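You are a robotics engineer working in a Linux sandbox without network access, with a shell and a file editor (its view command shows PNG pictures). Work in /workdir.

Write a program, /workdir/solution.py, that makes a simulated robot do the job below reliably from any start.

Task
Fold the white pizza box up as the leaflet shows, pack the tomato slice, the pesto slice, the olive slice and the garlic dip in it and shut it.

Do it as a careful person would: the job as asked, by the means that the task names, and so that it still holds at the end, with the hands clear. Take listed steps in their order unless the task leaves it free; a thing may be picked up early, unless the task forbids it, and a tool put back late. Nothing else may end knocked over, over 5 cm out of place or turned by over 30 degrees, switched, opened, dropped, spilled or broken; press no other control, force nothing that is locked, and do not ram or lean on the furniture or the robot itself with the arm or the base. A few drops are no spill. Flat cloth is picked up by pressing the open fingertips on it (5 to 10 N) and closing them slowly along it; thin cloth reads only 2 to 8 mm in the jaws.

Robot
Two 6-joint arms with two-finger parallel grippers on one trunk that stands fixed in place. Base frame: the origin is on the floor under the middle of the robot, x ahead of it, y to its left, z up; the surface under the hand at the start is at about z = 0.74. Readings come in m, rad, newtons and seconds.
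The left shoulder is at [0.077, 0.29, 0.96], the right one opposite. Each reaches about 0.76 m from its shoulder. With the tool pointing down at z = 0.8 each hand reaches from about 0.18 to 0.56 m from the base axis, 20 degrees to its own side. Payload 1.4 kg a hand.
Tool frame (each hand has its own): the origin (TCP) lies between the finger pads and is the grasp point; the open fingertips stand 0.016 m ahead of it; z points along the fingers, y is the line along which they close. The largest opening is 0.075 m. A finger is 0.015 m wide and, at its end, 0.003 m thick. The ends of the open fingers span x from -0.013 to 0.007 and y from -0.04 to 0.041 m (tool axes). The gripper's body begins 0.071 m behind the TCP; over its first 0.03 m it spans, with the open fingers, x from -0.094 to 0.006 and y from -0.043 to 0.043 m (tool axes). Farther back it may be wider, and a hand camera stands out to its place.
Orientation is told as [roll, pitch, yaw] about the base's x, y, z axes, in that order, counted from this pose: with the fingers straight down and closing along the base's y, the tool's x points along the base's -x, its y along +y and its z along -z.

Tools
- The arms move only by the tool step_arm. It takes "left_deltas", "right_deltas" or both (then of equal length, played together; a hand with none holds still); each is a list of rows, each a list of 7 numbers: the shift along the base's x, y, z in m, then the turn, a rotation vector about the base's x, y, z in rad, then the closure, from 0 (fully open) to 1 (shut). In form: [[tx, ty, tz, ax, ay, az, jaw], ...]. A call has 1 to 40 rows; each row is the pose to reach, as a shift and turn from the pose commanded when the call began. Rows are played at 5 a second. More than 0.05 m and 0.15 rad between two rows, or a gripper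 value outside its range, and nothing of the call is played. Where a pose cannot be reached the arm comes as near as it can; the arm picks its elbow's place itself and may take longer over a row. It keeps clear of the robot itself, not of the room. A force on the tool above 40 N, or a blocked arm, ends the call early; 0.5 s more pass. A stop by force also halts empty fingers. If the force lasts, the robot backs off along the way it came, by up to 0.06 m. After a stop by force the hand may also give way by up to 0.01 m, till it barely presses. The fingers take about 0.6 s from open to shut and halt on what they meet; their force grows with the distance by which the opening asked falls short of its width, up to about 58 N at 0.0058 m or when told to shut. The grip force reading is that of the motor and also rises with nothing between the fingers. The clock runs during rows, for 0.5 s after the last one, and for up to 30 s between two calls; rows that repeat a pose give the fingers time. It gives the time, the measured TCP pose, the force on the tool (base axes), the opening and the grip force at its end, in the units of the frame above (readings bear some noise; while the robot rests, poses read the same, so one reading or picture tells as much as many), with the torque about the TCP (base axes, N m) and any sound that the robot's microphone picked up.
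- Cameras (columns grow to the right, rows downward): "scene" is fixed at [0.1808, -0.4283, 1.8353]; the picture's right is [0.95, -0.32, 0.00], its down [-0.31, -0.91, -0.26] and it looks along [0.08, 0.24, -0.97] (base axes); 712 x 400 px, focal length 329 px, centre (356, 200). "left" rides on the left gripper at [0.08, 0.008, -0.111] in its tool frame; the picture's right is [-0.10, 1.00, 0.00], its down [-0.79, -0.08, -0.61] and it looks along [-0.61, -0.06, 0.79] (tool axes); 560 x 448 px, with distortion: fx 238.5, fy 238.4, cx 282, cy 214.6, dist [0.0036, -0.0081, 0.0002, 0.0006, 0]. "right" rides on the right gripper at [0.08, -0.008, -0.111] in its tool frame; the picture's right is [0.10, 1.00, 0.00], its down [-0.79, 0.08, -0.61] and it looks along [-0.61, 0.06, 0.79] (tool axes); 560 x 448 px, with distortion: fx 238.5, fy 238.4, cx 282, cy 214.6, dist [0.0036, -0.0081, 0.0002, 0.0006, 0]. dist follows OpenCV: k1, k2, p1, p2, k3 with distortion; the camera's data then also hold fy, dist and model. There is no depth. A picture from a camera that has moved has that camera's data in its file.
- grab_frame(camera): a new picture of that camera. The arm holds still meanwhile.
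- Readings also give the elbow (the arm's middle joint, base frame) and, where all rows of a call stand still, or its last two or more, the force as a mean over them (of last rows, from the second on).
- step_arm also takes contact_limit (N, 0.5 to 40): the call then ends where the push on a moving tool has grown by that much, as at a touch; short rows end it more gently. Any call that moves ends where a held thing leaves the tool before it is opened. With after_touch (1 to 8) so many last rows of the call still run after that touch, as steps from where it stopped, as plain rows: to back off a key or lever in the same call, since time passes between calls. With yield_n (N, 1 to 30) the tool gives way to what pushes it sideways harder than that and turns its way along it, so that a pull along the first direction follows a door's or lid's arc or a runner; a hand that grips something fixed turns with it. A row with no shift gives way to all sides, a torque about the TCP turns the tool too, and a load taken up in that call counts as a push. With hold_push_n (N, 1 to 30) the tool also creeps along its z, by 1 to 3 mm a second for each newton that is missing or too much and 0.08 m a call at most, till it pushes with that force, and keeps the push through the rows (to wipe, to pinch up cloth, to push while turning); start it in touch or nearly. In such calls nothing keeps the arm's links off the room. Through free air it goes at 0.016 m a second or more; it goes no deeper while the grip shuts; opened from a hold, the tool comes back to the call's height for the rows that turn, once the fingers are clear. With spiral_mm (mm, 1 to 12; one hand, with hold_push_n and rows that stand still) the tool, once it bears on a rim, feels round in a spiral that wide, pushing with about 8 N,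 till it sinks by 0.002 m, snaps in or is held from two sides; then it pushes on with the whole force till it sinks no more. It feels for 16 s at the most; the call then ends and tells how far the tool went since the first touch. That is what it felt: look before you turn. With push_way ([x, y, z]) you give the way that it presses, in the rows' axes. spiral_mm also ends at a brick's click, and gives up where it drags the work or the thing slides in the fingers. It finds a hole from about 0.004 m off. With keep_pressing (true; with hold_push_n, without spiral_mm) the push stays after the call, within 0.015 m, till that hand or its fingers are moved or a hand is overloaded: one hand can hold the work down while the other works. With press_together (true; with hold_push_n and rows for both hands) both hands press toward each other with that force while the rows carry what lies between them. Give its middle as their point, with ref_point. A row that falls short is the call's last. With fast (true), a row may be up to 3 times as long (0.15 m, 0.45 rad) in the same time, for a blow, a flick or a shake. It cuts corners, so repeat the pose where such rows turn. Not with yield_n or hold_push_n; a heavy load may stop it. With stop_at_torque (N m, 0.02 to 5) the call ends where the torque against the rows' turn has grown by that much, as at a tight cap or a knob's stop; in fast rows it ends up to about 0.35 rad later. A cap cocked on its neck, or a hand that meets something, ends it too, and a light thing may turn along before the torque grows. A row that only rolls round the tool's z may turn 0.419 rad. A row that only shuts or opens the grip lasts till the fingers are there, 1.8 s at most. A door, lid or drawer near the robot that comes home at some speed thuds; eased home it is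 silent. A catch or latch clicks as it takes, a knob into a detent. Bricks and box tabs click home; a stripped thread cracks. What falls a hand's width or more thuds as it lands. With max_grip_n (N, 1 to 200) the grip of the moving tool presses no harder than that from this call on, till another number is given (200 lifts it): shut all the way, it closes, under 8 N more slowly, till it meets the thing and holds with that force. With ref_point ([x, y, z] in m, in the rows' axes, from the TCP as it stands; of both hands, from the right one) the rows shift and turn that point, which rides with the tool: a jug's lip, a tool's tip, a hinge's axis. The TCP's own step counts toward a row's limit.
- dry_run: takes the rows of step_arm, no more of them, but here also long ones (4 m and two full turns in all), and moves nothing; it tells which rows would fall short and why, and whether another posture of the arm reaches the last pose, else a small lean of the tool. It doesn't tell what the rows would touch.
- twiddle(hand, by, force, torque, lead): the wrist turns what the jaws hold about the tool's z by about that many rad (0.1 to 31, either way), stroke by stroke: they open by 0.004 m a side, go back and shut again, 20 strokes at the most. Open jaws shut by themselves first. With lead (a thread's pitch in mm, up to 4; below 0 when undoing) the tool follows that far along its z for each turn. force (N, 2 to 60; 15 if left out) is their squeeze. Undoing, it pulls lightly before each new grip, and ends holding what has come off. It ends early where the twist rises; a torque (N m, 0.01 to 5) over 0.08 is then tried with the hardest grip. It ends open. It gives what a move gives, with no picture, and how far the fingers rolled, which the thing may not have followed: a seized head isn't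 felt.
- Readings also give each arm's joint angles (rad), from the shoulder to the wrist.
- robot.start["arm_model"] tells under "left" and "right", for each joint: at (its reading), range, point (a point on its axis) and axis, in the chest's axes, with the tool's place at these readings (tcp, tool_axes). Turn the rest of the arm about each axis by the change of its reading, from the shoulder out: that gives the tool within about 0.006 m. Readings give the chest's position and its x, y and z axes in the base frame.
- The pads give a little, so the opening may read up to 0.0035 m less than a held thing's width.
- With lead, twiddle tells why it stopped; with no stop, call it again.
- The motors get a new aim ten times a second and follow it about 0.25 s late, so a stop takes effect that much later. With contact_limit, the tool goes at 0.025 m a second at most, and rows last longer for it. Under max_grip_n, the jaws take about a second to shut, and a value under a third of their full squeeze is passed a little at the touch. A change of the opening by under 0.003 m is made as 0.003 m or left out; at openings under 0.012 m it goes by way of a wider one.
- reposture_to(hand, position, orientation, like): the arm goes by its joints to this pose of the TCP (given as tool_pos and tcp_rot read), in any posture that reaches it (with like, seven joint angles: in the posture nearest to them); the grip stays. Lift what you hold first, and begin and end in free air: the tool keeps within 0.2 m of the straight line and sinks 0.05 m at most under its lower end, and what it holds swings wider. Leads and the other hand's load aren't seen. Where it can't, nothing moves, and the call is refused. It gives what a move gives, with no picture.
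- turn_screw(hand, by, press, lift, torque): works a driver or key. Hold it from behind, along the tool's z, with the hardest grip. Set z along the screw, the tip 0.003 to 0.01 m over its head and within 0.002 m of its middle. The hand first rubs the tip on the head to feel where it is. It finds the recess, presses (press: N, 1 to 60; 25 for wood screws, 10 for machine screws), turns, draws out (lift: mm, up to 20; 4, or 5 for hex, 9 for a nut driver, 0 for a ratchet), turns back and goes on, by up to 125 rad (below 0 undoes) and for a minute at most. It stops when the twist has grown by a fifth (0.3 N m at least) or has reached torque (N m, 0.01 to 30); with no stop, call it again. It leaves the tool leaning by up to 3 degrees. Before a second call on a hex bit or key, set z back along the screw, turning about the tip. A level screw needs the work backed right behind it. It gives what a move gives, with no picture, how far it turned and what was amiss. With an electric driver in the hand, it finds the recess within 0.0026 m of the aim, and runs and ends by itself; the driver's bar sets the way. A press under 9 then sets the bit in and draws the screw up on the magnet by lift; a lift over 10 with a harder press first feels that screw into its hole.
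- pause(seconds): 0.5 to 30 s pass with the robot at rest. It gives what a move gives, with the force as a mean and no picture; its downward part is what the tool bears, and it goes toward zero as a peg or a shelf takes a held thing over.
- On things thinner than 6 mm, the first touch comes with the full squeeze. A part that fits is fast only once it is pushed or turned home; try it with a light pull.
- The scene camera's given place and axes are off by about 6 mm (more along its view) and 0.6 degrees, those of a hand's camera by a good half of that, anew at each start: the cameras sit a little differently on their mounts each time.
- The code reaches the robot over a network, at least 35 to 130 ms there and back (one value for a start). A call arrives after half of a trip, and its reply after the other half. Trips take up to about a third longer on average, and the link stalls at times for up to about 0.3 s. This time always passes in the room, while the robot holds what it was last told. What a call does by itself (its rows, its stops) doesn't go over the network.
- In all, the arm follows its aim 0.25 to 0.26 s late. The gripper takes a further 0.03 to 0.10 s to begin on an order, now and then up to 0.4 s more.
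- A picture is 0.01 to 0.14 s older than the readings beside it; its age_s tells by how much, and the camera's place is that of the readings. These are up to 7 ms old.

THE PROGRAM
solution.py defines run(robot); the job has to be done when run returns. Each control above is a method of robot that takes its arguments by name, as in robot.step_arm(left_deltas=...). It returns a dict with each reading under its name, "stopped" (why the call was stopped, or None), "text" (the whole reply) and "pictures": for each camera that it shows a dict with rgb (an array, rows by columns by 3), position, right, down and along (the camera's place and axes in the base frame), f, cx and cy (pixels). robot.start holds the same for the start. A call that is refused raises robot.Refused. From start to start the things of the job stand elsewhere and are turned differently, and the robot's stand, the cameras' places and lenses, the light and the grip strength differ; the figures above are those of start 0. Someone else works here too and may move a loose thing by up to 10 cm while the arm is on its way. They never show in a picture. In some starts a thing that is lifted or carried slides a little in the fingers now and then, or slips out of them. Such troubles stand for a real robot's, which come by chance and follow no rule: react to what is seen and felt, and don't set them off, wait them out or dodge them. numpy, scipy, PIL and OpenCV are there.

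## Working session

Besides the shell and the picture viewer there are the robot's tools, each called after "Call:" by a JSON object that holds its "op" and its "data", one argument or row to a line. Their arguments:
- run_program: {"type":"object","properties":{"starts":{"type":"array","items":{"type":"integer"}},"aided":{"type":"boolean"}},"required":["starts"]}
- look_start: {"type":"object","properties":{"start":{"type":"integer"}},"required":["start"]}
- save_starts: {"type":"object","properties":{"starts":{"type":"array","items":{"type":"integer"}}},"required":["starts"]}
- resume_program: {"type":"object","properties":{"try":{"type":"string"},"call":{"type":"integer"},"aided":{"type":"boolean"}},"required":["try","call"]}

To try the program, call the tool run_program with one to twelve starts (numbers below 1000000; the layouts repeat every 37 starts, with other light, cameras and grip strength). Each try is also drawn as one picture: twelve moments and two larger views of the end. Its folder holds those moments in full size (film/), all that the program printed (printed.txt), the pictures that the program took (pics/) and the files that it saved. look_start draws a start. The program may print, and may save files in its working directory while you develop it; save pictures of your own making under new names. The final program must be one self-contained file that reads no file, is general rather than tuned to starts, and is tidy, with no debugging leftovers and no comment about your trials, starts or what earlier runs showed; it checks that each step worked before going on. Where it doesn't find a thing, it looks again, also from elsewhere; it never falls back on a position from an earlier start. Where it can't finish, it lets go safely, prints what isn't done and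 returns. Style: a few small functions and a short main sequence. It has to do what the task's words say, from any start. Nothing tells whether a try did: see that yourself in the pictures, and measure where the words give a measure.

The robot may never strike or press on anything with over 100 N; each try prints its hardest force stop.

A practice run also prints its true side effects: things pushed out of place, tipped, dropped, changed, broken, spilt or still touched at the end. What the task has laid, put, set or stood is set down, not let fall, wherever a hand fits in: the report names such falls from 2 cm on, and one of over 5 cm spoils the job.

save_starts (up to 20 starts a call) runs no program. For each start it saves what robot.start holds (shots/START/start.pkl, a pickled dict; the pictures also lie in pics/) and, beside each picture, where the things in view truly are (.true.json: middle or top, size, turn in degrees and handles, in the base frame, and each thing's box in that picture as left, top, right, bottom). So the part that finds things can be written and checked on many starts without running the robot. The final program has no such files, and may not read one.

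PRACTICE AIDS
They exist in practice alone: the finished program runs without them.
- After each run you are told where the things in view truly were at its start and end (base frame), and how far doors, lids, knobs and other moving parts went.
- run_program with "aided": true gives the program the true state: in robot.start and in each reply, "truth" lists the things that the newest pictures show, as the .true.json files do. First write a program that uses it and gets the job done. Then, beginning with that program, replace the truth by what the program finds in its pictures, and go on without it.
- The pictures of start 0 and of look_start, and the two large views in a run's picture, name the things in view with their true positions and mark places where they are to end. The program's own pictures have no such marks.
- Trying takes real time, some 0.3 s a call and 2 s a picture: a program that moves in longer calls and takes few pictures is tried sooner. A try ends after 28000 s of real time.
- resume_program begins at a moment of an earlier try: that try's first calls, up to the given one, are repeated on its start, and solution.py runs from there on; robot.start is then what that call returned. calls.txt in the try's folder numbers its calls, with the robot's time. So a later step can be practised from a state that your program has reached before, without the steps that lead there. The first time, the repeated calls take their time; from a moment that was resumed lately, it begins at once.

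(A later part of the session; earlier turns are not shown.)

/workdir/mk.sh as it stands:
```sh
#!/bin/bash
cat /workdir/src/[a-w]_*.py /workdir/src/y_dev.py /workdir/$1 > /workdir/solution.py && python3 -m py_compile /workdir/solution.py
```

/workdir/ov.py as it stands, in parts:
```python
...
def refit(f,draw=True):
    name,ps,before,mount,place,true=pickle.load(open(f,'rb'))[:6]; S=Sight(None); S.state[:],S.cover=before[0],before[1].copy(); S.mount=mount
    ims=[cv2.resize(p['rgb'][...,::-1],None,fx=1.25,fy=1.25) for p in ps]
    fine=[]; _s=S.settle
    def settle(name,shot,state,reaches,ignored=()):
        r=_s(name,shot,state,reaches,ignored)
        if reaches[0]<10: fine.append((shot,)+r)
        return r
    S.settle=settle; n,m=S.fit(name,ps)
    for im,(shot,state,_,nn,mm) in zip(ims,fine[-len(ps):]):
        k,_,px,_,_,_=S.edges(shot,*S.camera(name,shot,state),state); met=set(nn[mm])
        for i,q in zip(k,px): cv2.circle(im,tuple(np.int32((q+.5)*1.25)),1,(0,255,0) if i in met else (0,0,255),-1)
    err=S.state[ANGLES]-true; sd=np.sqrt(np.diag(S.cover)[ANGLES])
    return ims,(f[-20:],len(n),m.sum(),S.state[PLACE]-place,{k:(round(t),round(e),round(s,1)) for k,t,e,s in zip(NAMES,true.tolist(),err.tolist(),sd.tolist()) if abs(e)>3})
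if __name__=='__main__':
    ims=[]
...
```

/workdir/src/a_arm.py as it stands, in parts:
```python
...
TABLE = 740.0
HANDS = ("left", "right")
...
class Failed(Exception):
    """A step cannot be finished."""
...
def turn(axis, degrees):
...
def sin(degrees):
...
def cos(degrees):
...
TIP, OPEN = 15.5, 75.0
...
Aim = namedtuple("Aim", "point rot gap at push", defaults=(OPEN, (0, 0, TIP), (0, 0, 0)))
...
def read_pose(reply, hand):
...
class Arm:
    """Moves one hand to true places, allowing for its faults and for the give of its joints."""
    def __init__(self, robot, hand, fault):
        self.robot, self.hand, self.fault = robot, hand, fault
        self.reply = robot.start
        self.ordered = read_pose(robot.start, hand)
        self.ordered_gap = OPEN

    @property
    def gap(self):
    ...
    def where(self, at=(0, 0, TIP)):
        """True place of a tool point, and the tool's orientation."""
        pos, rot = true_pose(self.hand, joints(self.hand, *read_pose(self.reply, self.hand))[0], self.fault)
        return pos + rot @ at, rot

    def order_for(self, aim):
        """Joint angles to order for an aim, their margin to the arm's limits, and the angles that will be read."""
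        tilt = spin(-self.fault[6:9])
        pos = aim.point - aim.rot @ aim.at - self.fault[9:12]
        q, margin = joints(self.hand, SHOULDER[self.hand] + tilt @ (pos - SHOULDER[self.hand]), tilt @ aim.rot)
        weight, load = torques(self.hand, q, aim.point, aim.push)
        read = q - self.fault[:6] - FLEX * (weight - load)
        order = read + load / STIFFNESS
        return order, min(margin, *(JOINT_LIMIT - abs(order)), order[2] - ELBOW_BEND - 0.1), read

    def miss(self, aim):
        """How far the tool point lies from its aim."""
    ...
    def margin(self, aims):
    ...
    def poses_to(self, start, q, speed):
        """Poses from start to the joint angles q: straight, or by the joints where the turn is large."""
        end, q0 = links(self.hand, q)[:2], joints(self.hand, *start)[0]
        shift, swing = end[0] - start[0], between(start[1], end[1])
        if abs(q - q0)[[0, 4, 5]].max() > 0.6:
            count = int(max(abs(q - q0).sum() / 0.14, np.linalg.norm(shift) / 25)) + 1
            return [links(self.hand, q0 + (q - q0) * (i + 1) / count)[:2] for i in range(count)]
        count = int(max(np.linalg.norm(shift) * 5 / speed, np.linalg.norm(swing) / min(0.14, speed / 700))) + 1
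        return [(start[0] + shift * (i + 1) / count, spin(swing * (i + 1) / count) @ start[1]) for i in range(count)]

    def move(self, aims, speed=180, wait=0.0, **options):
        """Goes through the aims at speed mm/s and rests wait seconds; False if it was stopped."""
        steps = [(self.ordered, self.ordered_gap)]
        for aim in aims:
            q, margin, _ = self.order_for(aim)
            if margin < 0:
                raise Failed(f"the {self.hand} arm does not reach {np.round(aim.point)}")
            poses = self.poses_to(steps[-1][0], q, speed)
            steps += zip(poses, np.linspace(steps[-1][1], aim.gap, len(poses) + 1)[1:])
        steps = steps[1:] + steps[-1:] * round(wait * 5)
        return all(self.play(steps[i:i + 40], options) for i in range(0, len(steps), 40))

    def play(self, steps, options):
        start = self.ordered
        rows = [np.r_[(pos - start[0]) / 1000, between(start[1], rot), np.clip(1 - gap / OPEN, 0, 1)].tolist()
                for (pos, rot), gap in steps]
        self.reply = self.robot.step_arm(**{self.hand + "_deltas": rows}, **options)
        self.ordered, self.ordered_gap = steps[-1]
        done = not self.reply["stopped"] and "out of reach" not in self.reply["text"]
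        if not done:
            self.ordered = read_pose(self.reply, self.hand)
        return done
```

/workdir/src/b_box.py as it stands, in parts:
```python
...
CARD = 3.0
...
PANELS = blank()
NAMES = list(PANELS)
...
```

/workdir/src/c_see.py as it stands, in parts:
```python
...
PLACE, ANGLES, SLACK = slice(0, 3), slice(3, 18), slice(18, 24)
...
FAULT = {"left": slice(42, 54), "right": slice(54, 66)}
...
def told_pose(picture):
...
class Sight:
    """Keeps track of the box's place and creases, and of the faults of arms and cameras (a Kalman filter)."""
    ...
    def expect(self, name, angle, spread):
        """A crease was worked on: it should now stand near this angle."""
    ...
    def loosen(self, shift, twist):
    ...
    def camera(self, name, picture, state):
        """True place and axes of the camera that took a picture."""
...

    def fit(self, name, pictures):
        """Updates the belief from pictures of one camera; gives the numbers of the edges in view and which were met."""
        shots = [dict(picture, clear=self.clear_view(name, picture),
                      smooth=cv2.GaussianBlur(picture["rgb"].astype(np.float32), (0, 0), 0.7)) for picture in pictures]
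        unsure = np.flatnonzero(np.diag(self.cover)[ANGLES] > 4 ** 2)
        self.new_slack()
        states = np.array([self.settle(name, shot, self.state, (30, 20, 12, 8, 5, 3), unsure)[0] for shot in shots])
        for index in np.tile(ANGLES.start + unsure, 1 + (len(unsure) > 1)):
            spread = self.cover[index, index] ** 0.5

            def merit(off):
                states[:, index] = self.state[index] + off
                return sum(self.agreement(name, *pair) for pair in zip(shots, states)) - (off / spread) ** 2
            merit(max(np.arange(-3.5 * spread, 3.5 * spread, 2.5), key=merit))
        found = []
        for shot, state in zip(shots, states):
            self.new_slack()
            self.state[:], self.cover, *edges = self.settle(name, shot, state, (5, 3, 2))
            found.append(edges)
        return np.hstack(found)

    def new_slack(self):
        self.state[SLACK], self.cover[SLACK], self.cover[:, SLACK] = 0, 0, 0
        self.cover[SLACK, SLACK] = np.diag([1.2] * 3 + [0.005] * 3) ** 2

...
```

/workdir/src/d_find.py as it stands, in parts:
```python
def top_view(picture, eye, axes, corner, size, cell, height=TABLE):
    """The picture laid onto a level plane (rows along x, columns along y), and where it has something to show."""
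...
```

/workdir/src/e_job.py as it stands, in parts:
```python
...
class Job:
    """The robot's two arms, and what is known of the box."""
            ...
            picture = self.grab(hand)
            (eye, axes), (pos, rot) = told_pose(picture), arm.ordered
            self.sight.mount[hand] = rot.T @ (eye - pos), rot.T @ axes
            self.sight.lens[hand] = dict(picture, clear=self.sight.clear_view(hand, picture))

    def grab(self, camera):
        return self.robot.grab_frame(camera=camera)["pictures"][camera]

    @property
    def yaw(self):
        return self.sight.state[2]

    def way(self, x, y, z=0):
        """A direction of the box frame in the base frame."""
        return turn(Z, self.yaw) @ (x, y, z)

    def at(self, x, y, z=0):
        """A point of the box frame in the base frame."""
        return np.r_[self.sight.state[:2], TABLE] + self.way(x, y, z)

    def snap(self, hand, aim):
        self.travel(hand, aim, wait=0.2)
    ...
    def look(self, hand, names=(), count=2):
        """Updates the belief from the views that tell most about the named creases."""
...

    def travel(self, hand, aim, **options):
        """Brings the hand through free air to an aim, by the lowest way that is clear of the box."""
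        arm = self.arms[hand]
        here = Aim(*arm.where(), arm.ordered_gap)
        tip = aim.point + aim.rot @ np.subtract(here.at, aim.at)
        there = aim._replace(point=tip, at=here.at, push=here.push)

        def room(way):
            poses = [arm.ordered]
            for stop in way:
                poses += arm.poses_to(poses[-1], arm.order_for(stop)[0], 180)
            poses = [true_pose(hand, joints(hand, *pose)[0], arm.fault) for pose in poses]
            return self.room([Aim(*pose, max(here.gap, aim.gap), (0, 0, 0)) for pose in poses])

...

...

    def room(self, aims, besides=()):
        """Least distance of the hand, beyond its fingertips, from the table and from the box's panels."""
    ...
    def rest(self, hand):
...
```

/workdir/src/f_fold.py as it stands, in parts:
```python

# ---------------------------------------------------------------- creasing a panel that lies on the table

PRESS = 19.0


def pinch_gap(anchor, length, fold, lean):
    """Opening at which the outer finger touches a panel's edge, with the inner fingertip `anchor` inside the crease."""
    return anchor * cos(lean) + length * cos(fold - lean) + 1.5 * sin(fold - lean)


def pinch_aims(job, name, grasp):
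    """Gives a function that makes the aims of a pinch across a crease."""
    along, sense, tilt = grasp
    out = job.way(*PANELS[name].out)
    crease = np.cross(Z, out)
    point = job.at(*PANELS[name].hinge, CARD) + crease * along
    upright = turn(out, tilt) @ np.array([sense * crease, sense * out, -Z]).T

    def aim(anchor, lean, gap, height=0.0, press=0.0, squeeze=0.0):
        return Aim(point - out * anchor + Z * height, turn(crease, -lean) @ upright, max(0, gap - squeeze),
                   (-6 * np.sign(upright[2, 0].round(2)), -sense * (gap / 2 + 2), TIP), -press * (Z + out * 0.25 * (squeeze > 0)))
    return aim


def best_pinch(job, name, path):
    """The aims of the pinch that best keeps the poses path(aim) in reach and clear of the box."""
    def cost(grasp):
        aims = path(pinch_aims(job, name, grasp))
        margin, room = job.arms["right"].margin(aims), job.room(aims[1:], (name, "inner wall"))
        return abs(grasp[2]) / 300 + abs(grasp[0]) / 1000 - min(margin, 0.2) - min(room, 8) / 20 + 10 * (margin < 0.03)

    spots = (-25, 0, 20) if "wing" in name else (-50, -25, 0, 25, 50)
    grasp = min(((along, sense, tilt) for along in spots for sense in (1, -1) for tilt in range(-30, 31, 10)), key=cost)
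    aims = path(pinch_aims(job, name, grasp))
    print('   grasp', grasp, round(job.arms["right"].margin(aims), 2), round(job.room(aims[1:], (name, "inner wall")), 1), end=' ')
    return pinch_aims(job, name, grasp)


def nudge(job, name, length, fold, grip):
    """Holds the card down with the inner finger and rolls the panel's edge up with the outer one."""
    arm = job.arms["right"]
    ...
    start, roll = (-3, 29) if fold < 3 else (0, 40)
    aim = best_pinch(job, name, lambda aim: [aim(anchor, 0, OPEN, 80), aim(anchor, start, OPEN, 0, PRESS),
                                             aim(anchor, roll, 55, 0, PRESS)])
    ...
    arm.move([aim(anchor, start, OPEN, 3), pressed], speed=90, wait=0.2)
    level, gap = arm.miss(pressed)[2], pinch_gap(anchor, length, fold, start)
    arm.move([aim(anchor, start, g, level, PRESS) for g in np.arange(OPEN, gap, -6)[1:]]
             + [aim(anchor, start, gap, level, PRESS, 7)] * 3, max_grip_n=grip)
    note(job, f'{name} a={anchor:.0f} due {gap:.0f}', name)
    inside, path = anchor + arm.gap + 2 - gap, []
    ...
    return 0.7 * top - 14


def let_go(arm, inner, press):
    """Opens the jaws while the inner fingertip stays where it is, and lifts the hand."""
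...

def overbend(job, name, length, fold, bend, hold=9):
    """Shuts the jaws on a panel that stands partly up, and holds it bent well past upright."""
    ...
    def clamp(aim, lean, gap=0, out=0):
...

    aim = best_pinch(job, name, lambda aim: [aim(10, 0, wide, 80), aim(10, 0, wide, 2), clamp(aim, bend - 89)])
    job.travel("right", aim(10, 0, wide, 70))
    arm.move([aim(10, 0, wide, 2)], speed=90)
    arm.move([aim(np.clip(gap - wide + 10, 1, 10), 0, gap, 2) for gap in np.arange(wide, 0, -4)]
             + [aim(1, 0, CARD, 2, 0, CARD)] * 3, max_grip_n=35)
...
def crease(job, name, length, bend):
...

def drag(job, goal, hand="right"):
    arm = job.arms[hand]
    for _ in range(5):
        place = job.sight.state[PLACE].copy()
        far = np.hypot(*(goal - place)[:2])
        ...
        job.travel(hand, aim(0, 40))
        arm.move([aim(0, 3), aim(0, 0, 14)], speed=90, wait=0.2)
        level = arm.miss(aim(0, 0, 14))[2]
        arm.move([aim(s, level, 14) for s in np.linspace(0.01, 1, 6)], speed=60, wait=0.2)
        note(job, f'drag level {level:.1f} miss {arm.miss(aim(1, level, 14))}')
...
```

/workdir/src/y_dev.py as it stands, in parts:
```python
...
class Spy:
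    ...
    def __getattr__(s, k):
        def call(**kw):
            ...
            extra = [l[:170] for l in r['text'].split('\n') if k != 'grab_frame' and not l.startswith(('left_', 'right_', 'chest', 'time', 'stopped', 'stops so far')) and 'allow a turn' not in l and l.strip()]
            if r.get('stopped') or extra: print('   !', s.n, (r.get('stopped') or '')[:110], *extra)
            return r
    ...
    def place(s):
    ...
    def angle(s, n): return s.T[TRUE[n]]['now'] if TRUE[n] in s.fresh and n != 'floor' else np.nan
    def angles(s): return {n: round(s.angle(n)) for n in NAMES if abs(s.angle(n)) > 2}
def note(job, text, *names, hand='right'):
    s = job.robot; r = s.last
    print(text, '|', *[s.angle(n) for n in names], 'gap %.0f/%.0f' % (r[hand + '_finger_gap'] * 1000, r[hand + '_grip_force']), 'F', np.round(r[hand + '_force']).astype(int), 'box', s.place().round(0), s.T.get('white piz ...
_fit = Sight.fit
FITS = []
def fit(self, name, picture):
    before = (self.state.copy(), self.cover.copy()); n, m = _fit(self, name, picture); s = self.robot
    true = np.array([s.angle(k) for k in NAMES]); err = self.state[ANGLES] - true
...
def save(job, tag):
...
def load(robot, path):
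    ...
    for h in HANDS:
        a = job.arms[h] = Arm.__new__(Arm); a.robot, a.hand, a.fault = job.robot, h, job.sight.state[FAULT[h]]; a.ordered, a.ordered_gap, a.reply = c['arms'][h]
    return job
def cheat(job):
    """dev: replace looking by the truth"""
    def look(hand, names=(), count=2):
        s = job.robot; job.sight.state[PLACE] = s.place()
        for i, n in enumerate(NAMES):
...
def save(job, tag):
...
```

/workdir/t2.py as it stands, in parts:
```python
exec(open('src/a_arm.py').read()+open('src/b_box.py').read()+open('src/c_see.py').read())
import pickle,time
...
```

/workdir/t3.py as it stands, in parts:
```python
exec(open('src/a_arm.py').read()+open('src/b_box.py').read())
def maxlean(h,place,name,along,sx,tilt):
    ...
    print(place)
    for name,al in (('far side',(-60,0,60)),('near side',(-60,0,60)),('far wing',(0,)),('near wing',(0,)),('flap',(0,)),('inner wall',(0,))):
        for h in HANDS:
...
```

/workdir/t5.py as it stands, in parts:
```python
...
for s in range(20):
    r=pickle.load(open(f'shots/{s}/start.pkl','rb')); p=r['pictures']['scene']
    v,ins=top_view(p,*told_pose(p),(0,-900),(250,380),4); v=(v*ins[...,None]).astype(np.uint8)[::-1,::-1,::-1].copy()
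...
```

```bash
cd /workdir && python3 - <<'E'
s=open('src/a_arm.py').read()
s=s.replace("        self.ordered_gap = OPEN\n","        self.ordered_gap = OPEN\n        self.trim = np.zeros(3)      # what a close look showed the tool to be off by, here\n")
s=s.replace("        return pos + rot @ at, rot\n","        return pos + self.trim + rot @ at, rot\n")
s=s.replace("pos = aim.point - aim.rot @ aim.at - self.fault[9:12]","pos = aim.point - aim.rot @ aim.at - self.fault[9:12] - self.trim")
s=s.replace("def move(self, aims, speed=180,","def move(self, aims, speed=220,")
s=s.replace("abs(q - q0).sum() / 0.14, np.linalg.norm(shift) / 25","abs(q - q0).sum() / 0.145, np.linalg.norm(shift) / 30")
s=s.replace('''        done = not self.reply["stopped"] and "out of reach" not in self.reply["text"]
        if not done:
            self.ordered = read_pose(self.reply, self.hand)
        return done
''','''        short = "out of reach" in self.reply["text"]
        if short or self.reply["stopped"]:
            self.ordered = read_pose(self.reply, self.hand)
        if short:
            raise Failed(f"the {self.hand} arm falls short of its aim")
        return not self.reply["stopped"]
''')
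open('src/a_arm.py','w').write(s)

s=open('src/c_see.py').read()
s=s.replace("def fit(self, name, pictures):","def fit(self, name, pictures, slack=1.2):").replace("self.new_slack()","self.new_slack(slack)").replace("def new_slack(self):","def new_slack(self, slack):").replace("np.diag([1.2] * 3 + [0.005] * 3)","np.diag([slack] * 3 + [0.005] * 3)")
open('src/c_see.py','w').write(s)

s=open('src/e_job.py').read()
s=s.replace('''    def travel(self, hand, aim, **options):''','''    def approach(self, hand, aim):
        """Travels to an aim close over the box, and sees there by how much the fingertips are off."""
        arm, picture = self.arms[hand], self.snap(hand, aim)
        self.sight.fit(hand, [picture], slack=4)
        slack, eye = self.sight.state[SLACK], self.sight.camera(hand, picture, self.sight.state)[0]
        arm.trim = slack[:3] + np.cross(slack[3:], arm.where()[0] - eye)

    def travel(self, hand, aim, **options):''')
s=s.replace('''        arm = self.arms[hand]
        here = Aim(*arm.where(), arm.ordered_gap)''','''        arm = self.arms[hand]
        arm.trim = np.zeros(3)
        here = Aim(*arm.where(), arm.ordered_gap)''')
open('src/e_job.py','w').write(s)

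s=open('src/f_fold.py').read()
old=s[s.index('    aim = best_pinch(job, name, lambda aim: [aim(anchor, 0, OPEN, 80)'):s.index('    level, gap = arm.miss')]
new='''    grasp = best_pinch(job, name, lambda aim: [aim(anchor, 0, OPEN, 80), aim(anchor, start, OPEN, 0, PRESS),
                                               aim(anchor, roll, 55, 0, PRESS)])
    job.approach("right", pinch_aims(job, name, grasp)(anchor, start, OPEN, rise + 20))
    aim = pinch_aims(job, name, grasp)
    pressed = aim(anchor, start, OPEN, 0, PRESS)
    arm.move([aim(anchor, start, OPEN, 4)] + [aim(anchor, start, OPEN, -2, press) for press in (0, 2, 6, 12)] + [pressed],
             speed=90, wait=0.2)
'''
s=s.replace(old,new)
s=s.replace("    return pinch_aims(job, name, grasp)\n","    return grasp\n").replace('"""The aims of the pinch that best','"""The pinch that best')
s=s.replace('''    aim = best_pinch(job, name, lambda aim: [aim(10, 0, wide, 80), aim(10, 0, wide, 2), clamp(aim, bend - 89)])
    job.travel("right", aim(10, 0, wide, 70))
    arm.move([aim(10, 0, wide, 2)], speed=90)
''','''    grasp = best_pinch(job, name, lambda aim: [aim(10, 0, wide, 80), aim(10, 0, wide, 2), clamp(aim, bend - 89)])
    job.approach("right", pinch_aims(job, name, grasp)(10, 0, OPEN, 65))
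    aim = pinch_aims(job, name, grasp)
    arm.move([aim(10, 0, wide + 10, 30), aim(10, 0, wide, 2)], speed=120)
''')
s=s.replace("f'{name} a={anchor:.0f} due {gap:.0f}'","f'{name} a={anchor:.0f} trim {arm.trim} level {level:.1f} due {gap:.0f}'")
s=s.replace("""    print('   grasp', grasp, round(job.arms["right"].margin(aims), 2), round(job.room(aims[1:], (name, "inner wall")), 1), end=' ')""","""    print(*grasp, round(job.arms["right"].margin(aims), 2), round(job.room(aims[1:], (name, "inner wall"))), end=' ')""")
open('src/f_fold.py','w').write(s)

s=open('src/y_dev.py').read()
s=s.replace("def fit(self, name, picture):","def fit(self, name, picture, **kw):").replace("_fit(self, name, picture)","_fit(self, name, picture, **kw)")
s=s.replace("a.robot, a.hand, a.fault =","a.trim = np.zeros(3); a.robot, a.hand, a.fault =")
s=s.replace("s = job.robot; job.sight.state[PLACE] = s.place()","s = job.robot; job.sight.state[PLACE] = s.place() + off; job.sight.cover[PLACE], job.sight.cover[:, PLACE] = 0, 0; job.sight.loosen(3, 1)").replace('''    """dev: replace looking by the truth"""\n''','''    """dev: replace looking by the truth"""\n    job.robot.pause(seconds=0.5); off = job.sight.state[PLACE] - job.robot.place()\n''')
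s=s.replace("if r.get('stopped') or extra: print('   !', s.n, (r.get('stopped') or '')[:110], *extra)","if r.get('stopped') or extra: print('   !', s.n, (r.get('stopped') or '').split(';')[0].split('(the read')[0][:100], *extra)")
s=s.replace("'F', np.round(r[hand + '_force']).astype(int), 'box', s.place().round(0),","'F%d,%d,%d' % tuple(np.round(r[hand + '_force'])), 'box%d,%d,%d' % tuple(s.place().round(0)),")
open('src/y_dev.py','w').write(s)
E
cat > x2.py <<'E'
def run(robot):
    job=load(robot,'031_start8/ck_drag')
    for n,l,b in (('near side',53.5,146),('far side',53.5,146)):
        crease(job,n,l,b)
    save(job,'sides')
E
./mk.sh x2.py
```

```text
(no output)
```

Call:
{"op": "resume_program", "data": {
  "try": "031_start8",
  "call": 73,
  "aided": true
}}

```text
start 8: the program crashed; ended at 308 s after 44 calls; force stops 1, the hardest at 42 N; side effects: slice box right side is still touched; picture: runs/035_start8/film.png
truly, at the start (base frame, m): white pizza box middle [0.399, -0.154, 0.741], turned -171.0 degrees; tomato slice middle [0.366, 0.359, 0.749], turned 42.0 degrees; white pizza box inside top [0.399, -0.156, 0.743], turned -171.0 degrees; pesto slice middle [0.314, 0.171, 0.749], turned 22.0 degrees; olive slice middle [0.558, 0.223, 0.749], turned 63.0 degrees; garlic dip middle [0.426, 0.245, 0.751], turned -50.0 degrees; white pizza box right front ear middle [0.263, -0.052, 0.741], turned to -0.0 degrees (shut 90.0, open 0.0); white pizza box front wall middle [0.38, -0.032, 0.741], turned to -0.0 degrees (shut 90.0, open 0.0); white pizza box wall top middle [0.375, -0.003, 0.741], turned to -0.0 degrees (shut 90.0, open 0.0); white pizza box right side middle [0.282, -0.173, 0.741], turned to 0.0 degrees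 (shut 90.0, open 0.0); white pizza box inner wall middle [0.371, 0.026, 0.741], turned to -0.0 degrees (shut 90.0, open 0.0); white pizza box left front ear middle [0.497, -0.015, 0.741], turned to -0.0 degrees (shut 90.0, open 0.0); white pizza box left side middle [0.516, -0.136, 0.741], turned to 0.0 degrees (shut 90.0, open 0.0); white pizza box right back ear middle [0.302, -0.294, 0.741], turned to 0.0 degrees (shut 90.0, open 0.0); white pizza box back wall middle [0.418, -0.276, 0.741], turned to -0.0 degrees (shut 90.0, open 0.0); white pizza box left back ear middle [0.535, -0.257, 0.741], turned to 0.0 degrees (shut 90.0, open 0.0)
truly, at the end (base frame, m): white pizza box middle [0.396, -0.149, 0.741], turned -176.0 degrees; tomato slice middle [0.366, 0.359, 0.749], turned 42.0 degrees; white pizza box inside top [0.396, -0.151, 0.743], turned -176.0 degrees; pesto slice middle [0.314, 0.171, 0.749], turned 22.0 degrees; olive slice middle [0.558, 0.223, 0.749], turned 63.0 degrees; garlic dip middle [0.426, 0.245, 0.751], turned -50.0 degrees; white pizza box right side middle [0.305, -0.156, 0.768], turned to 89.6 degrees (shut 90.0, open 0.0); white pizza box right front ear middle [0.296, -0.033, 0.768], turned to 0.0 degrees (shut 90.0, open 0.0); white pizza box right back ear middle [0.314, -0.278, 0.768], turned to 0.2 degrees (shut 90.0, open 0.0); white pizza box front wall middle [0.388, -0.026, 0.742], turned to 0.2 degrees (shut 90.0, open 0.0); white pizza box back wall middle [0.405, -0.272, 0.741], turned to 0.0 degrees (shut 90.0, open 0.0); white pizza box wall top middle [0.386, 0.004, 0.742], turned to -0.0 degrees (shut 90.0, open 0.0); white pizza box inner wall middle [0.383, 0.033, 0.742], turned to -0.0 degrees (shut 90.0,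 open 0.0); white pizza box left side middle [0.514, -0.141, 0.742], turned to 0.2 degrees (shut 90.0, open 0.0); white pizza box left front ear middle [0.505, -0.019, 0.742], turned to 0.3 degrees (shut 90.0, open 0.0); white pizza box left back ear middle [0.523, -0.263, 0.742], turned to 0.3 degrees (shut 90.0, open 0.0)
truly, parts that move: white pizza box right front ear turns from 90 (shut) to 0 (open) degrees: -0 at the start, -0 to -0 on the way, 0 at the end; white pizza box front wall turns from 90 (shut) to 0 (open) degrees: -0 at the start, -0 to 0.4 on the way, 0.2 at the end; white pizza box wall top turns from 90 (shut) to 0 (open) degrees: -0 at the start, -0 to -0 on the way, -0 at the end; white pizza box right side turns from 90 (shut) to 0 (open) degrees: 0 at the start, 0 to 102.4 on the way, 89.6 at the end; white pizza box inner wall turns from 90 (shut) to 0 (open) degrees: -0 at the start, -0 to -0 on the way, -0 at the end; white pizza box left front ear turns from 90 (shut) to 0 (open) degrees: -0 at the start, -0 to 0.3 on the way, 0.3 at the end; white pizza box left side turns from 90 (shut) to 0 (open) degrees: 0 at the start, 0 to 0.2 on the way, 0.2 at the end; white pizza box right back ear turns from 90 (shut) to 0 (open) degrees: 0 at the start, 0 to 0.2 on the way, 0.2 at the end
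0 1 0 0.47 13 near side a=16 trim [-0.7 -0.6  0.8] level -0.2 due 69 | 0.2 gap 63/10 F-2,1,22 box370,-149,5 
      top 35/59 miss [-4. -1.  1.] | 8.7 gap 55/0 F-6,-2,18 box373,-149,4 
   -> 9 | 8.7 gap 75/0 F0,-2,0 box373,-149,4 
0 1 0 0.2 10 near side a=16 trim [-0.5  0.5  0.8] level -0.3 due 69 | 8.8 gap 66/15 F-6,0,19 box373,-149,4 
      top 59/56 miss [-4.  0.  2.] | 50.4 gap 52/4 F-7,0,17 box381,-149,4 
   -> 26 | 24.3 gap 75/0 F-1,0,-1 box382,-149,4 
25 -1 0 0.23 10 near side a=21 trim [-1.1 -1.1 -0. ] level -1.4 due 70 | 24.6 gap 65/16 F-4,-3,24 box382,-149,4 
   ! 98 stopped in row 15 (right hand): the held thing left the tool
      top 81/49 miss [-17.  -1.  12.] | 36.3 gap 44/0 F0,0,1 box391,-148,4 
   -> 38 | 36.3 gap 75/0 F0,0,0 box390,-148,4 
25 -1 0 0.2 10    ! 106 stopped in row 6 (right hand): the force on the tool passed its limit at 42 N 
near side a=22 trim [-0.5 -1.1 -0.2] level -0.1 due 65 | 37.8 gap 60/2 F-3,1,5 box391,-150,4 
      top 98/39 miss [ 1. -6. -1.] | 102.4 gap 34/0 F-5,-2,18 box395,-150,4 
   -> 56 | 56.2 gap 75/0 F1,1,-1 box399,-150,4 
0 -1 0 -0.32 7   shut | 89.6 gap 2/34 F-1,0,2 box396,-149,4 
Traceback (most recent call last):
  File "solution.py", line 920, in run
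    crease(job,n,l,b)
    ~~~~~~^^^^^^^^^^^
  File "solution.py", line 812, in crease
    due = nudge(job, name, length, fold, grip) if fold < 41 else overbend(job, name, length, fold, bend)
                                                                 ~~~~~~~~^^^^^^^^^^^^^^^^^^^^^^^^^^^^^^^
  File "solution.py", line 798, in overbend
    arm.move([clamp(aim, lean)._replace(point=clamp(aim, lean).point - Z * 5.5 * max(0, 1 - lean / 30))
    ~~~~~~~~^^^^^^^^^^^^^^^^^^^^^^^^^^^^^^^^^^^^^^^^^^^^^^^^^^^^^^^^^^^^^^^^^^^^^^^^^^^^^^^^^^^^^^^^^^^
  File "solution.py", line 178, in move
    raise Failed(f"the {self.hand} arm does not reach {np.round(aim.point)}")
<run_path>.Failed: the right arm does not reach [ 314. -155.  742.]
```

```bash
cd /workdir; cat > p.sh <<'E'
#!/bin/bash
# head of the last run's prints (the reply shows the last ~2300 characters)
f=$(ls -d /workdir/runs/* | tail -1)/printed.txt; head -c -2200 $f | cut -c1-170 | head -${1:-40}
E
chmod +x p.sh; ./p.sh
```

```text
0 1 0 0.47 13 near side a=16 trim [-0.7 -0.6  0.8] level -0.2 due 69 | 0.2 gap 63/10 F-2,1,22 box370,-149,5 
    
```

```bash
cd /workdir && cat > t6.py <<'E'
import glob,pickle
exec(''.join(open(f).read() for f in sorted(glob.glob('src/[a-w]_*.py'))))
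ims=[]
for s in range(20):
    p=pickle.load(open(f'shots/{s}/start.pkl','rb'))['pictures']['scene']
    v,ins=top_view(p,*told_pose(p),np.array([50,-950]),(140,330),5)
    v=np.ascontiguousarray(np.uint8(v)[::-1,::-1,::-1])
    for y in (-600,0,400): cv2.line(v,(329-(y+950)//5,0),(329-(y+950)//5,139),(255,0,0),1)
    for x in (250,550): cv2.line(v,(0,139-(x-50)//5),(329,139-(x-50)//5),(255,0,0),1)
    cv2.putText(v,str(s),(3,14),0,.5,(0,0,255),1); ims.append(v)
cv2.imwrite('v/a.png',np.vstack([np.hstack(ims[i:i+4]) for i in range(0,20,4)]))
E
python3 t6.py
```

```text
(no output)
```

View /workdir/v/a.png

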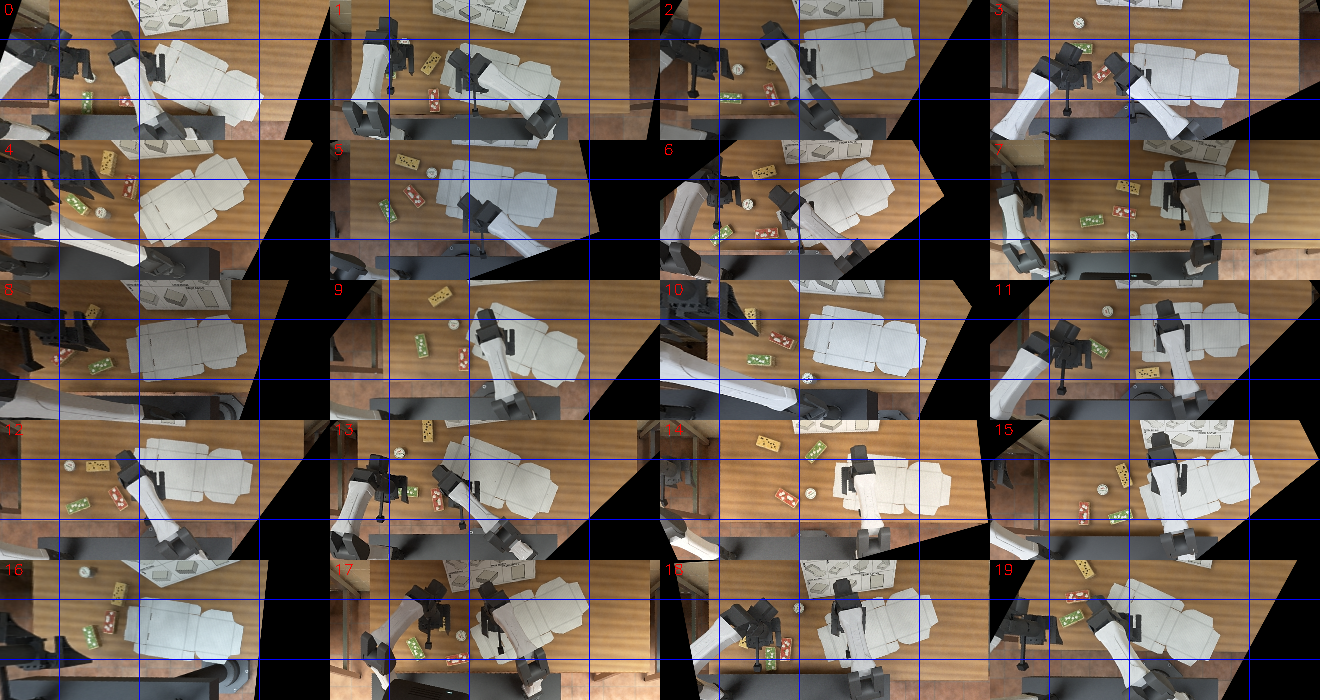

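```bash
cd /workdir && cat > t7.py <<'E'
import glob,pickle
exec(''.join(open(f).read() for f in sorted(glob.glob('src/[a-w]_*.py'))))
def fake(place,**ang):
    job=Job.__new__(Job); job.sight=Sight(None); job.arms={}
    for h in HANDS:
        a=job.arms[h]=Arm.__new__(Arm); a.hand,a.fault,a.trim=h,job.sight.state[FAULT[h]],np.zeros(3)
    job.sight.state[PLACE]=place
    for k,v in ang.items(): job.sight.state[3+NAMES.index(k.replace('_',' '))]=v
    return job
if __name__=='__main__':
  for name,lean in (('near side',57),('far side',57),('near wing',40),('far wing',40),('flap',40),('wall top',44)):
    print(name)
    for yaw in (-15,0,15):
      row=''
      for y in (-100,-160,-220):
        for x in (345,365,385,405):
            job=fake((x,y,yaw)); best=-9
            for along in ((-25,0,20) if 'wing' in name else (-50,0,50)):
                for sense in (1,-1):
                    for tilt in range(-30,31,15):
                        aim=pinch_aims(job,name,(along,sense,tilt)); a=[aim(0,0,30,0),aim(0,lean,3,0)]
                        m=job.arms['right'].margin(a)
                        if m>best and job.room([aim(0,0,30,40),aim(0,lean,3,20)],NAMES)>5: best=m
            row+='%5.2f '%max(best,-1)
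        row+='| '
      print('%4d'%yaw,row)
E
python3 t7.py
```

```text
near side
 -15  0.48  0.49  0.43  0.32 |  0.46  0.40  0.31  0.21 |  0.33  0.28  0.26  0.23 | 
   0  0.27  0.24  0.17  0.13 |  0.27  0.23  0.16  0.12 |  0.28  0.22  0.15  0.07 | 
  15  0.17  0.09  0.01 -0.08 |  0.18  0.10  0.02 -0.06 |  0.17  0.10  0.04 -0.03 | 
far side
 -15  0.79  0.74  0.68  0.63 |  0.68  0.72  0.65  0.66 |  0.68  0.69  0.62  0.64 | 
   0  0.66  0.60  0.60  0.46 |  0.68  0.63  0.59  0.50 |  0.61  0.64  0.58  0.61 | 
  15  0.60  0.53  0.52  0.43 |  0.63  0.61  0.55  0.51 |  0.65  0.65  0.60  0.58 | 
near wing
 -15 -1.00 -1.00  0.45  0.42 | -1.00 -1.00  0.45  0.44 | -1.00 -1.00  0.43  0.46 | 
   0  0.44  0.46  0.40  0.34 |  0.45  0.44  0.46  0.43 |  0.47  0.49  0.48  0.41 | 
  15  0.46  0.43  0.37  0.32 |  0.55  0.49  0.41  0.33 |  0.65  0.60  0.51  0.42 | 
far wing
 -15  0.65  0.72  0.73  0.73 |  0.71  0.72  0.74  0.73 |  0.70  0.72  0.71  0.73 | 
   0  0.72  0.75  0.71  0.68 |  0.70  0.72  0.71  0.73 |  0.74  0.76  0.78  0.76 | 
  15  0.75  0.75  0.66  0.47 |  0.77  0.79  0.74  0.54 |  0.82  0.81  0.73  0.54 | 
flap
 -15  0.84  0.84  0.85  0.85 |  0.83  0.83  0.84  0.85 |  0.84  0.82  0.90  0.91 | 
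   0  0.86  0.88  0.88  0.88 |  0.86  0.94  0.94  0.93 |  0.92  0.97  0.88  0.97 | 
  15  0.96  0.94  0.98  1.08 |  0.86  0.94  1.00  0.91 |  0.89  0.87  0.88  0.86 | 
wall top
 -15  0.75  0.71  0.76  0.65 |  0.74  0.82  0.82  0.81 |  0.84  0.90  0.82  0.90 | 
   0  0.83  0.82  0.84  0.86 |  0.92  0.82  0.91  0.94 |  0.87  0.92  0.91  0.92 | 
  15  0.85  0.96  0.99  0.94 |  0.89  0.87  0.88  0.95 |  0.82  0.81  0.81  0.87 | 
```

```bash
cd /workdir && python3 - <<'E'
s=open('src/f_fold.py').read()
new='''

# ---------------------------------------------------------------- creasing a panel that lies on the table

def pinch_gap(anchor, length, fold, lean):
    """Opening at which the outer finger touches a panel's edge, with the inner fingertip `anchor` inside the crease."""
    return anchor * cos(lean) + length * cos(fold - lean) + 1.5 * sin(fold - lean)


def pinch_aims(name, grasp, place):
    """Gives a function that makes the aims of a pinch across a crease of the box at this place."""
    along, sense, tilt = grasp
    out = turn(Z, place[2]) @ [*PANELS[name].out, 0]
    crease = np.cross(Z, out)
    point = [*place[:2], TABLE + CARD] + turn(Z, place[2]) @ [*PANELS[name].hinge, 0] + crease * along
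    upright = turn(out, tilt) @ np.array([sense * crease, sense * out, -Z]).T

    def aim(anchor, lean, gap, height=0.0, press=0.0, squeeze=0.0):
        return Aim(point - out * anchor + Z * height, turn(crease, -lean) @ upright, max(0, gap - squeeze),
                   (-6 * np.sign(upright[2, 0].round(2)), -sense * (gap / 2 + 2), TIP), -press * (Z + out * 0.25 * (squeeze > 0)))
    return aim


def best_pinch(job, name, path, goal=None):
    """The pinch that best keeps the poses path(aim) in reach and clear of the box; the last one is taken at goal."""
    def rate(grasp):
        aims = path(pinch_aims(name, grasp, job.place))
        last = path(pinch_aims(name, grasp, job.place if goal is None else goal))[-1]
        return job.arms["right"].margin(aims[:-1] + [last]), job.room(aims[1:], (name, "inner wall"))

    def cost(grasp):
        margin, room = rate(grasp)
        return abs(grasp[2]) / 300 + abs(grasp[0]) / 1000 - min(margin, 0.2) - min(room, 6) / 20 + 10 * (margin < 0.03)

    spots = (-25, 0, 20) if "wing" in name else (-50, -25, 0, 25, 50)
    grasp = min(((along, sense, tilt) for along in spots for sense in (1, -1) for tilt in range(-30, 31, 10)), key=cost)
    print(*grasp, *np.round(rate(grasp), 2), end=' ')
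    return grasp


def land(arm, aim, press):
    """Sets the fingertips down and presses; aim(height, press) makes the aims. Gives the height at which they rest."""
    arm.move([aim(4, 0), aim(-1, 0), aim(-1, 2), aim(-1, 6)], speed=90)
    level = arm.miss(aim(0, 6))[2]
    arm.move([aim(level, share * press) for share in (0.5, 0.7, 0.85, 1)])
    return level


def nudge(job, name, length, fold, grip):
    """Holds the card down with the inner finger and rolls the panel's edge up with the outer one."""
    arm = job.arms["right"]
    anchor, rise = min(22, 69 - length * cos(fold)), length * sin(fold)
    start, roll, press = (-3, 29, 19) if fold < 3 else (0, 40, 18) if fold < 18 else (0, 40, 16)
    grasp = best_pinch(job, name, lambda aim: [aim(anchor, 0, OPEN, 80), aim(anchor, start, OPEN, 0, press),
                                               aim(anchor, roll, 55, 0, press)])
    job.approach("right", pinch_aims(name, grasp, job.place)(anchor, start, OPEN, rise + 20))
    aim = pinch_aims(name, grasp, job.place)
    level = land(arm, lambda height, push: aim(anchor, start, OPEN, height, push), press)
    gap = pinch_gap(anchor, length, fold, start)
    arm.move([aim(anchor, start, g, level, press) for g in np.arange(OPEN, gap, -6)[1:]]
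             + [aim(anchor, start, gap, level, press, 6)] * 3, max_grip_n=grip)
    note(job, f'{name} a={anchor:.0f} level {level:.1f} due {gap:.0f}', name)
    inside, path = anchor + arm.gap + 2 - gap, []
    for lean in np.arange(start + 4, roll + 0.1, 4):
        top = lean + np.degrees(np.arcsin(min(1, (inside * sin(lean) + rise) / length)))
        path.append(aim(anchor, lean, pinch_gap(inside, length, top, lean) - 1 - lean / 10, level, press, 4))
    held = arm.move(path, wait=3 * (fold >= 3))
    note(job, f'      top {top:.0f}/{path[-1].gap + 4:.0f} miss {arm.miss(path[-1]).round(0)}', name)
    let_go(arm, path[-1].at, 6 * held)
    return 0.7 * top - 14


'''+s[s.index('def let_go'):s.index('def overbend')]+'''def overbend(job, name, length, fold, bend, goal):
    """Shuts the jaws on a panel that stands partly up, slides the box to goal and holds the panel bent past upright."""
    arm, wide = job.arms["right"], max(30, length * cos(fold) + 20)

    def clamp(aim, lean, gap=0, out=0):
        held = aim(-1.5, lean, gap, -1.5 - 5.5 * max(0, 1 - lean / 30))
        return held._replace(at=(held.at[0], 0, held.at[2] + 9 + out))

    grasp = best_pinch(job, name, lambda aim: [aim(10, 0, wide, 80), aim(10, 0, wide, 2), clamp(aim, bend - 89)], goal)
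    job.approach("right", pinch_aims(name, grasp, job.place)(10, 0, OPEN, 65))
    aim = pinch_aims(name, grasp, job.place)
    arm.move([aim(10, 0, wide + 10, 30), aim(10, 0, wide, 2)], speed=120)
    arm.move([aim(np.clip(gap - wide + 10, 1, 10), 0, gap, 2) for gap in np.arange(wide, 0, -4)]
             + [aim(1, 0, CARD, 2, 0, CARD)] * 3, max_grip_n=35)
    note(job, '  shut', name)
    if arm.gap > 8:
        arm.move([aim(10, 0, wide, 4)] * 2 + [aim(10, 0, wide, 60)], speed=100)
        return fold
    arm.move([clamp(pinch_aims(name, grasp, place), 0) for place in np.linspace(job.place, goal, 5)], speed=100)
    job.sight.state[PLACE], aim = goal, pinch_aims(name, grasp, goal)
    arm.move([clamp(aim, lean) for lean in np.linspace(0, bend - 89, 10)], wait=9)
    note(job, f'      bent miss {arm.miss(clamp(aim, bend - 89)).round(0)}', name)
    back = 0.6 * bend - 90
    arm.move([clamp(aim, lean) for lean in np.linspace(bend - 89, back, 8)] + [clamp(aim, back, 30)] * 3 + [clamp(aim, 0, 30, 65)])
    return 0.6 * bend


def crease(job, name, length, bend, goal):
    harder = 0
    for _ in range(8):
        fold = job.sight.angle(name)
        if fold > 0.6 * bend - 7:
            return
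        if fold < 41:
            due = nudge(job, name, length, fold, harder + (14 if fold < 3 else 12 if fold < 18 else 10))
        else:
            due = overbend(job, name, length, fold, bend, np.array(goal, float))
            for ear in NAMES:
                if PANELS[ear].parent == name and "ear" in ear:
                    job.sight.expect(ear, -4, 3.5)
        job.sight.expect(name, due, 12)
        job.sight.loosen(10, 3)
        job.look("right", [name])
        harder = harder + 2 if job.sight.angle(name) < fold + 5 else 0
        note(job, f'   -> {job.sight.angle(name):.0f}', name)
    raise Failed(f"the {name} does not stay up")


'''+s[s.index('def drag'):]
new=new.replace('''        arm.move([aim(0, 3), aim(0, 0, 14)], speed=90, wait=0.2)
        level = arm.miss(aim(0, 0, 14))[2]
''','''        level = land(arm, lambda height, press: aim(0, height, press), 14)
''').replace("job.sight.state[PLACE].copy()","job.place")
open('src/f_fold.py','w').write(new)
s=open('src/e_job.py').read()
s=s.replace('''    @property
    def yaw(self):''','''    @property
    def place(self):
        return self.sight.state[PLACE].copy()

    @property
    def yaw(self):''')
open('src/e_job.py','w').write(s)
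E
cat > x2.py <<'E'
def run(robot):
    job=load(robot,'031_start8/ck_drag')
    for n in ('far side','near side'):
        crease(job,n,53.5,146,(365,-150,-8))
    save(job,'sides')
    for k in range(3):
        a,b=job.sight.angle('wall top'),job.sight.angle('inner wall')
        e=7*np.array([cos(a),sin(a)])+50.5*np.array([cos(a+b),sin(a+b)]); fold=np.degrees(np.arctan2(e[1],e[0]))
        due=nudge(job,'wall top',np.hypot(*e),fold,14-2*k)
        job.sight.expect('wall top',due*.7,10); job.sight.expect('inner wall',due*.3,10); job.sight.loosen(10,3); job.look('right',['inner wall'])
        print(job.robot.angles(), job.sight.state[ANGLES][:4]); save(job,'inner%d'%k)
E
./mk.sh x2.py
```

```text
(no output)
```

Call:
{"op": "resume_program", "data": {
  "try": "031_start8",
  "call": 73,
  "aided": true
}}

```text
start 8: the program crashed; ended at 477 s after 96 calls; force stops 1, the hardest at 46 N; side effects: none; picture: runs/036_start8/film.png
truly, at the start (base frame, m): white pizza box middle [0.399, -0.154, 0.741], turned -171.0 degrees; tomato slice middle [0.366, 0.359, 0.749], turned 42.0 degrees; white pizza box inside top [0.399, -0.156, 0.743], turned -171.0 degrees; pesto slice middle [0.314, 0.171, 0.749], turned 22.0 degrees; olive slice middle [0.558, 0.223, 0.749], turned 63.0 degrees; garlic dip middle [0.426, 0.245, 0.751], turned -50.0 degrees; white pizza box right front ear middle [0.263, -0.052, 0.741], turned to -0.0 degrees (shut 90.0, open 0.0); white pizza box front wall middle [0.38, -0.032, 0.741], turned to -0.0 degrees (shut 90.0, open 0.0); white pizza box wall top middle [0.375, -0.003, 0.741], turned to -0.0 degrees (shut 90.0, open 0.0); white pizza box right side middle [0.282, -0.173, 0.741], turned to 0.0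 degrees (shut 90.0, open 0.0); white pizza box inner wall middle [0.371, 0.026, 0.741], turned to -0.0 degrees (shut 90.0, open 0.0); white pizza box left front ear middle [0.497, -0.015, 0.741], turned to -0.0 degrees (shut 90.0, open 0.0); white pizza box left side middle [0.516, -0.136, 0.741], turned to 0.0 degrees (shut 90.0, open 0.0); white pizza box right back ear middle [0.302, -0.294, 0.741], turned to 0.0 degrees (shut 90.0, open 0.0); white pizza box back wall middle [0.418, -0.276, 0.741], turned to -0.0 degrees (shut 90.0, open 0.0); white pizza box left back ear middle [0.535, -0.257, 0.741], turned to 0.0 degrees (shut 90.0, open 0.0)
truly, at the end (base frame, m): white pizza box middle [0.302, -0.171, 0.741], turned -171.0 degrees; tomato slice middle [0.366, 0.359, 0.749], turned 42.0 degrees; white pizza box inside top [0.302, -0.172, 0.743], turned -171.0 degrees; pesto slice middle [0.314, 0.171, 0.749], turned 22.0 degrees; olive slice middle [0.558, 0.223, 0.749], turned 63.0 degrees; garlic dip middle [0.426, 0.245, 0.751], turned -50.0 degrees; white pizza box left side middle [0.418, -0.152, 0.748], turned to 13.4 degrees (shut 90.0, open 0.0); white pizza box left back ear middle [0.437, -0.273, 0.748], turned to 1.1 degrees (shut 90.0, open 0.0); white pizza box back wall middle [0.321, -0.292, 0.741], turned to -0.0 degrees (shut 90.0, open 0.0); white pizza box left front ear middle [0.398, -0.031, 0.748], turned to 1.0 degrees (shut 90.0, open 0.0); white pizza box left lid wing middle [0.447, -0.395, 0.742], turned to 1.2 degrees (shut 90.0, open 0.0); white pizza box front wall middle [0.282, -0.049, 0.742], turned to 0.0 degrees (shut 90.0, open 0.0); white pizza box lid middle [0.34, -0.409, 0.741], turned to 0.0 degrees (shut 90.0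, open 0.0); white pizza box wall top middle [0.278, -0.019, 0.742], turned to -0.0 degrees (shut 90.0, open 0.0); leaflet middle [0.696, -0.247, 0.873], turned -90.0 degrees; white pizza box right side middle [0.185, -0.189, 0.742], turned to 0.3 degrees (shut 90.0, open 0.0)
truly, parts that move: white pizza box right front ear turns from 90 (shut) to 0 (open) degrees: -0 at the start, -0 to 0.2 on the way, 0.2 at the end; white pizza box front wall turns from 90 (shut) to 0 (open) degrees: -0 at the start, -0 to 0.7 on the way, 0 at the end; white pizza box wall top turns from 90 (shut) to 0 (open) degrees: -0 at the start, -0.1 to -0 on the way, -0 at the end; white pizza box right side turns from 90 (shut) to 0 (open) degrees: 0 at the start, 0 to 0.3 on the way, 0.3 at the end; white pizza box inner wall turns from 90 (shut) to 0 (open) degrees: -0 at the start, -0 to -0 on the way, -0 at the end; white pizza box left front ear turns from 90 (shut) to 0 (open) degrees: -0 at the start, -0 to 1.1 on the way, 1 at the end; white pizza box left side turns from 90 (shut) to 0 (open) degrees: 0 at the start, 0 to 29.8 on the way, 13.4 at the end; white pizza box right back ear turns from 90 (shut) to 0 (open) degrees: 0 at the start, 0 to 0.3 on the way, 0.3 at the end
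0 1 0 0.29 12.63 far side a=16 level 0.4 due 69 | 0.2 gap 64/3 F2,0,21 box373,-148,5 
      top 35/61 miss [ 3. -0. -2.] | 8.3 gap 57/0 F6,-1,20 box371,-148,4 
   -> 8 | 8.3 gap 75/0 F1,1,-2 box365,-151,5 
0 1 0 0.29 10.16 far side a=16 level -0.2 due 69 | 8.2 gap 66/8 F3,2,20 box365,-151,5 
   ! 92 stopped in row 14 (right hand): the held thing left the tool
      top 59/58 miss [9. 4. 6.] | 22.8 gap 52/0 F0,-2,0 box356,-153,5 
   -> 23 | 22.8 gap 75/0 F0,1,0 box356,-153,5 
0 1 0 0.3 10.16 far side a=20 level -0.5 due 70 | 21.8 gap 74/8 F6,-1,25 box356,-153,5 
   ! 105 stopped in row 9 (right hand): the force on the tool passed its limit at 46 N 
      top 84/54 miss [10.  1. 10.] | 29.8 gap 61/0 F-1,-1,6 box352,-152,6 
   -> 31 | 29.8 gap 74/0 F-1,2,0 box350,-153,6 
0 1 0 0.31 10.16 far side a=22 level 1.5 due 69 | 2.5 gap 64/0 F1,-3,26 box350,-153,6 3
      top 88/46 miss [-3. -3. -7.] | 13.9 gap 42/0 F3,-3,22 box350,-153,6 
   -> 17 | 14.1 gap 74/0 F2,0,1 box340,-156,7 
0 1 0 0.32 10.16 far side a=18 level 3.2 due 69 | 3.4 gap 64/0 F0,-2,27 box340,-156,7 3
      top 68/54 miss [-4. -4. -7.] | 13.7 gap 52/0 F1,-3,28 box340,-156,7 
   -> 15 | 13.9 gap 74/0 F2,0,-1 box330,-160,7 
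0 1 0 0.33 10.16 far side a=17 level 2.6 due 69 | 3.4 gap 64/0 F0,-2,26 box331,-160,7 4
      top 65/55 miss [-4. -2. -7.] | 13.5 gap 51/0 F1,-2,27 box330,-160,7 
   -> 14 | 13.7 gap 75/0 F0,-1,1 box322,-163,8 
0 1 0 0.33 10.16 far side a=17 level 2.7 due 69 | 3.3 gap 64/0 F0,-1,27 box322,-163,8 3
      top 65/55 miss [-4. -3. -7.] | 13.4 gap 52/0 F2,-2,28 box322,-163,8 
   -> 14 | 13.6 gap 74/0 F0,-1,1 box312,-167,8 
0 1 0 0.35 10.16 far side a=17 level 2.0 due 69 | 2.5 gap 63/0 F-1,-2,28 box312,-167,8 3
      top 64/55 miss [-2. -3. -6.] | 13.2 gap 49/0 F3,-2,26 box311,-167,8 
   -> 14 | 13.4 gap 75/0 F-1,0,0 box302,-171,9 
Traceback (most recent call last):
  File "solution.py", line 933, in run
    crease(job,n,53.5,146,(365,-150,-8))
    ~~~~~~^^^^^^^^^^^^^^^^^^^^^^^^^^^^^^
  File "solution.py", line 835, in crease
    raise Failed(f"the {name} does not stay up")
<run_path>.Failed: the far side does not stay up
```

```bash
cd /workdir; ./p.sh
```

```text
0 1 0 0.29 12.63 far side a=16 level 0.4 due 69 | 0.2 gap 64/3 F2,0,21 box373,-148,5 
      top 35/61 miss [ 3. -0. -2.] | 8.3 gap 57/0 F6,-1,20 bo
```

```bash
cd /workdir && ls runs/036_start8/ | grep fit | tr '\n' ' '; ls runs/036_start8/pics | sed -n '1,200p' | grep png | tr '\n' ' ' | cut -c1-600; sed -i 's/S.settle=settle; n,m=S.fit(name,ps)/S.settle=settle; n,m=S.fit(name,ps,4 if len(ps)==1 else 1.2); print("slack",S.state[SLACK][:3],S.state[SLACK][3:]*57.3)/' ov.py; python3 ov.py 036 111 123 121
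```

```text
fit_075.pkl fit_085.pkl fit_088.pkl fit_098.pkl fit_101.pkl fit_110.pkl fit_112.pkl fit_121.pkl fit_123.pkl fit_132.pkl fit_135.pkl fit_144.pkl fit_147.pkl fit_156.pkl fit_159.pkl fit_169.pkl 097_right.png 099_right.png 107_right.png 111_right.png 115_right.png 123_right.png 127_right.png 130_right.png 139_right.png 141_right.png 143_right.png 151_right.png 154_right.png 156_right.png 164_right.png 166_right.png 170_right.png 178_right.png 180_right.png 183_right.png 191_right.png 194_right.png 197_right.png 206_right.png 208_right.png Traceback (most recent call last):
  File "/workdir/ov.py", line 21, in <module>
    im,o=refit(glob.glob(f'runs/{sys.argv[1]}*/fit_{int(k):03d}.pkl')[0]); print(*o); ims+=[cv2.resize(i,(700,560)) for i in im]
               ~~~~~~~~~~~~~~~~~~~~~~~~~~~~~~~~~~~~~~~~~~~~~~~~~~~~~~^^^
IndexError: list index out of range
```

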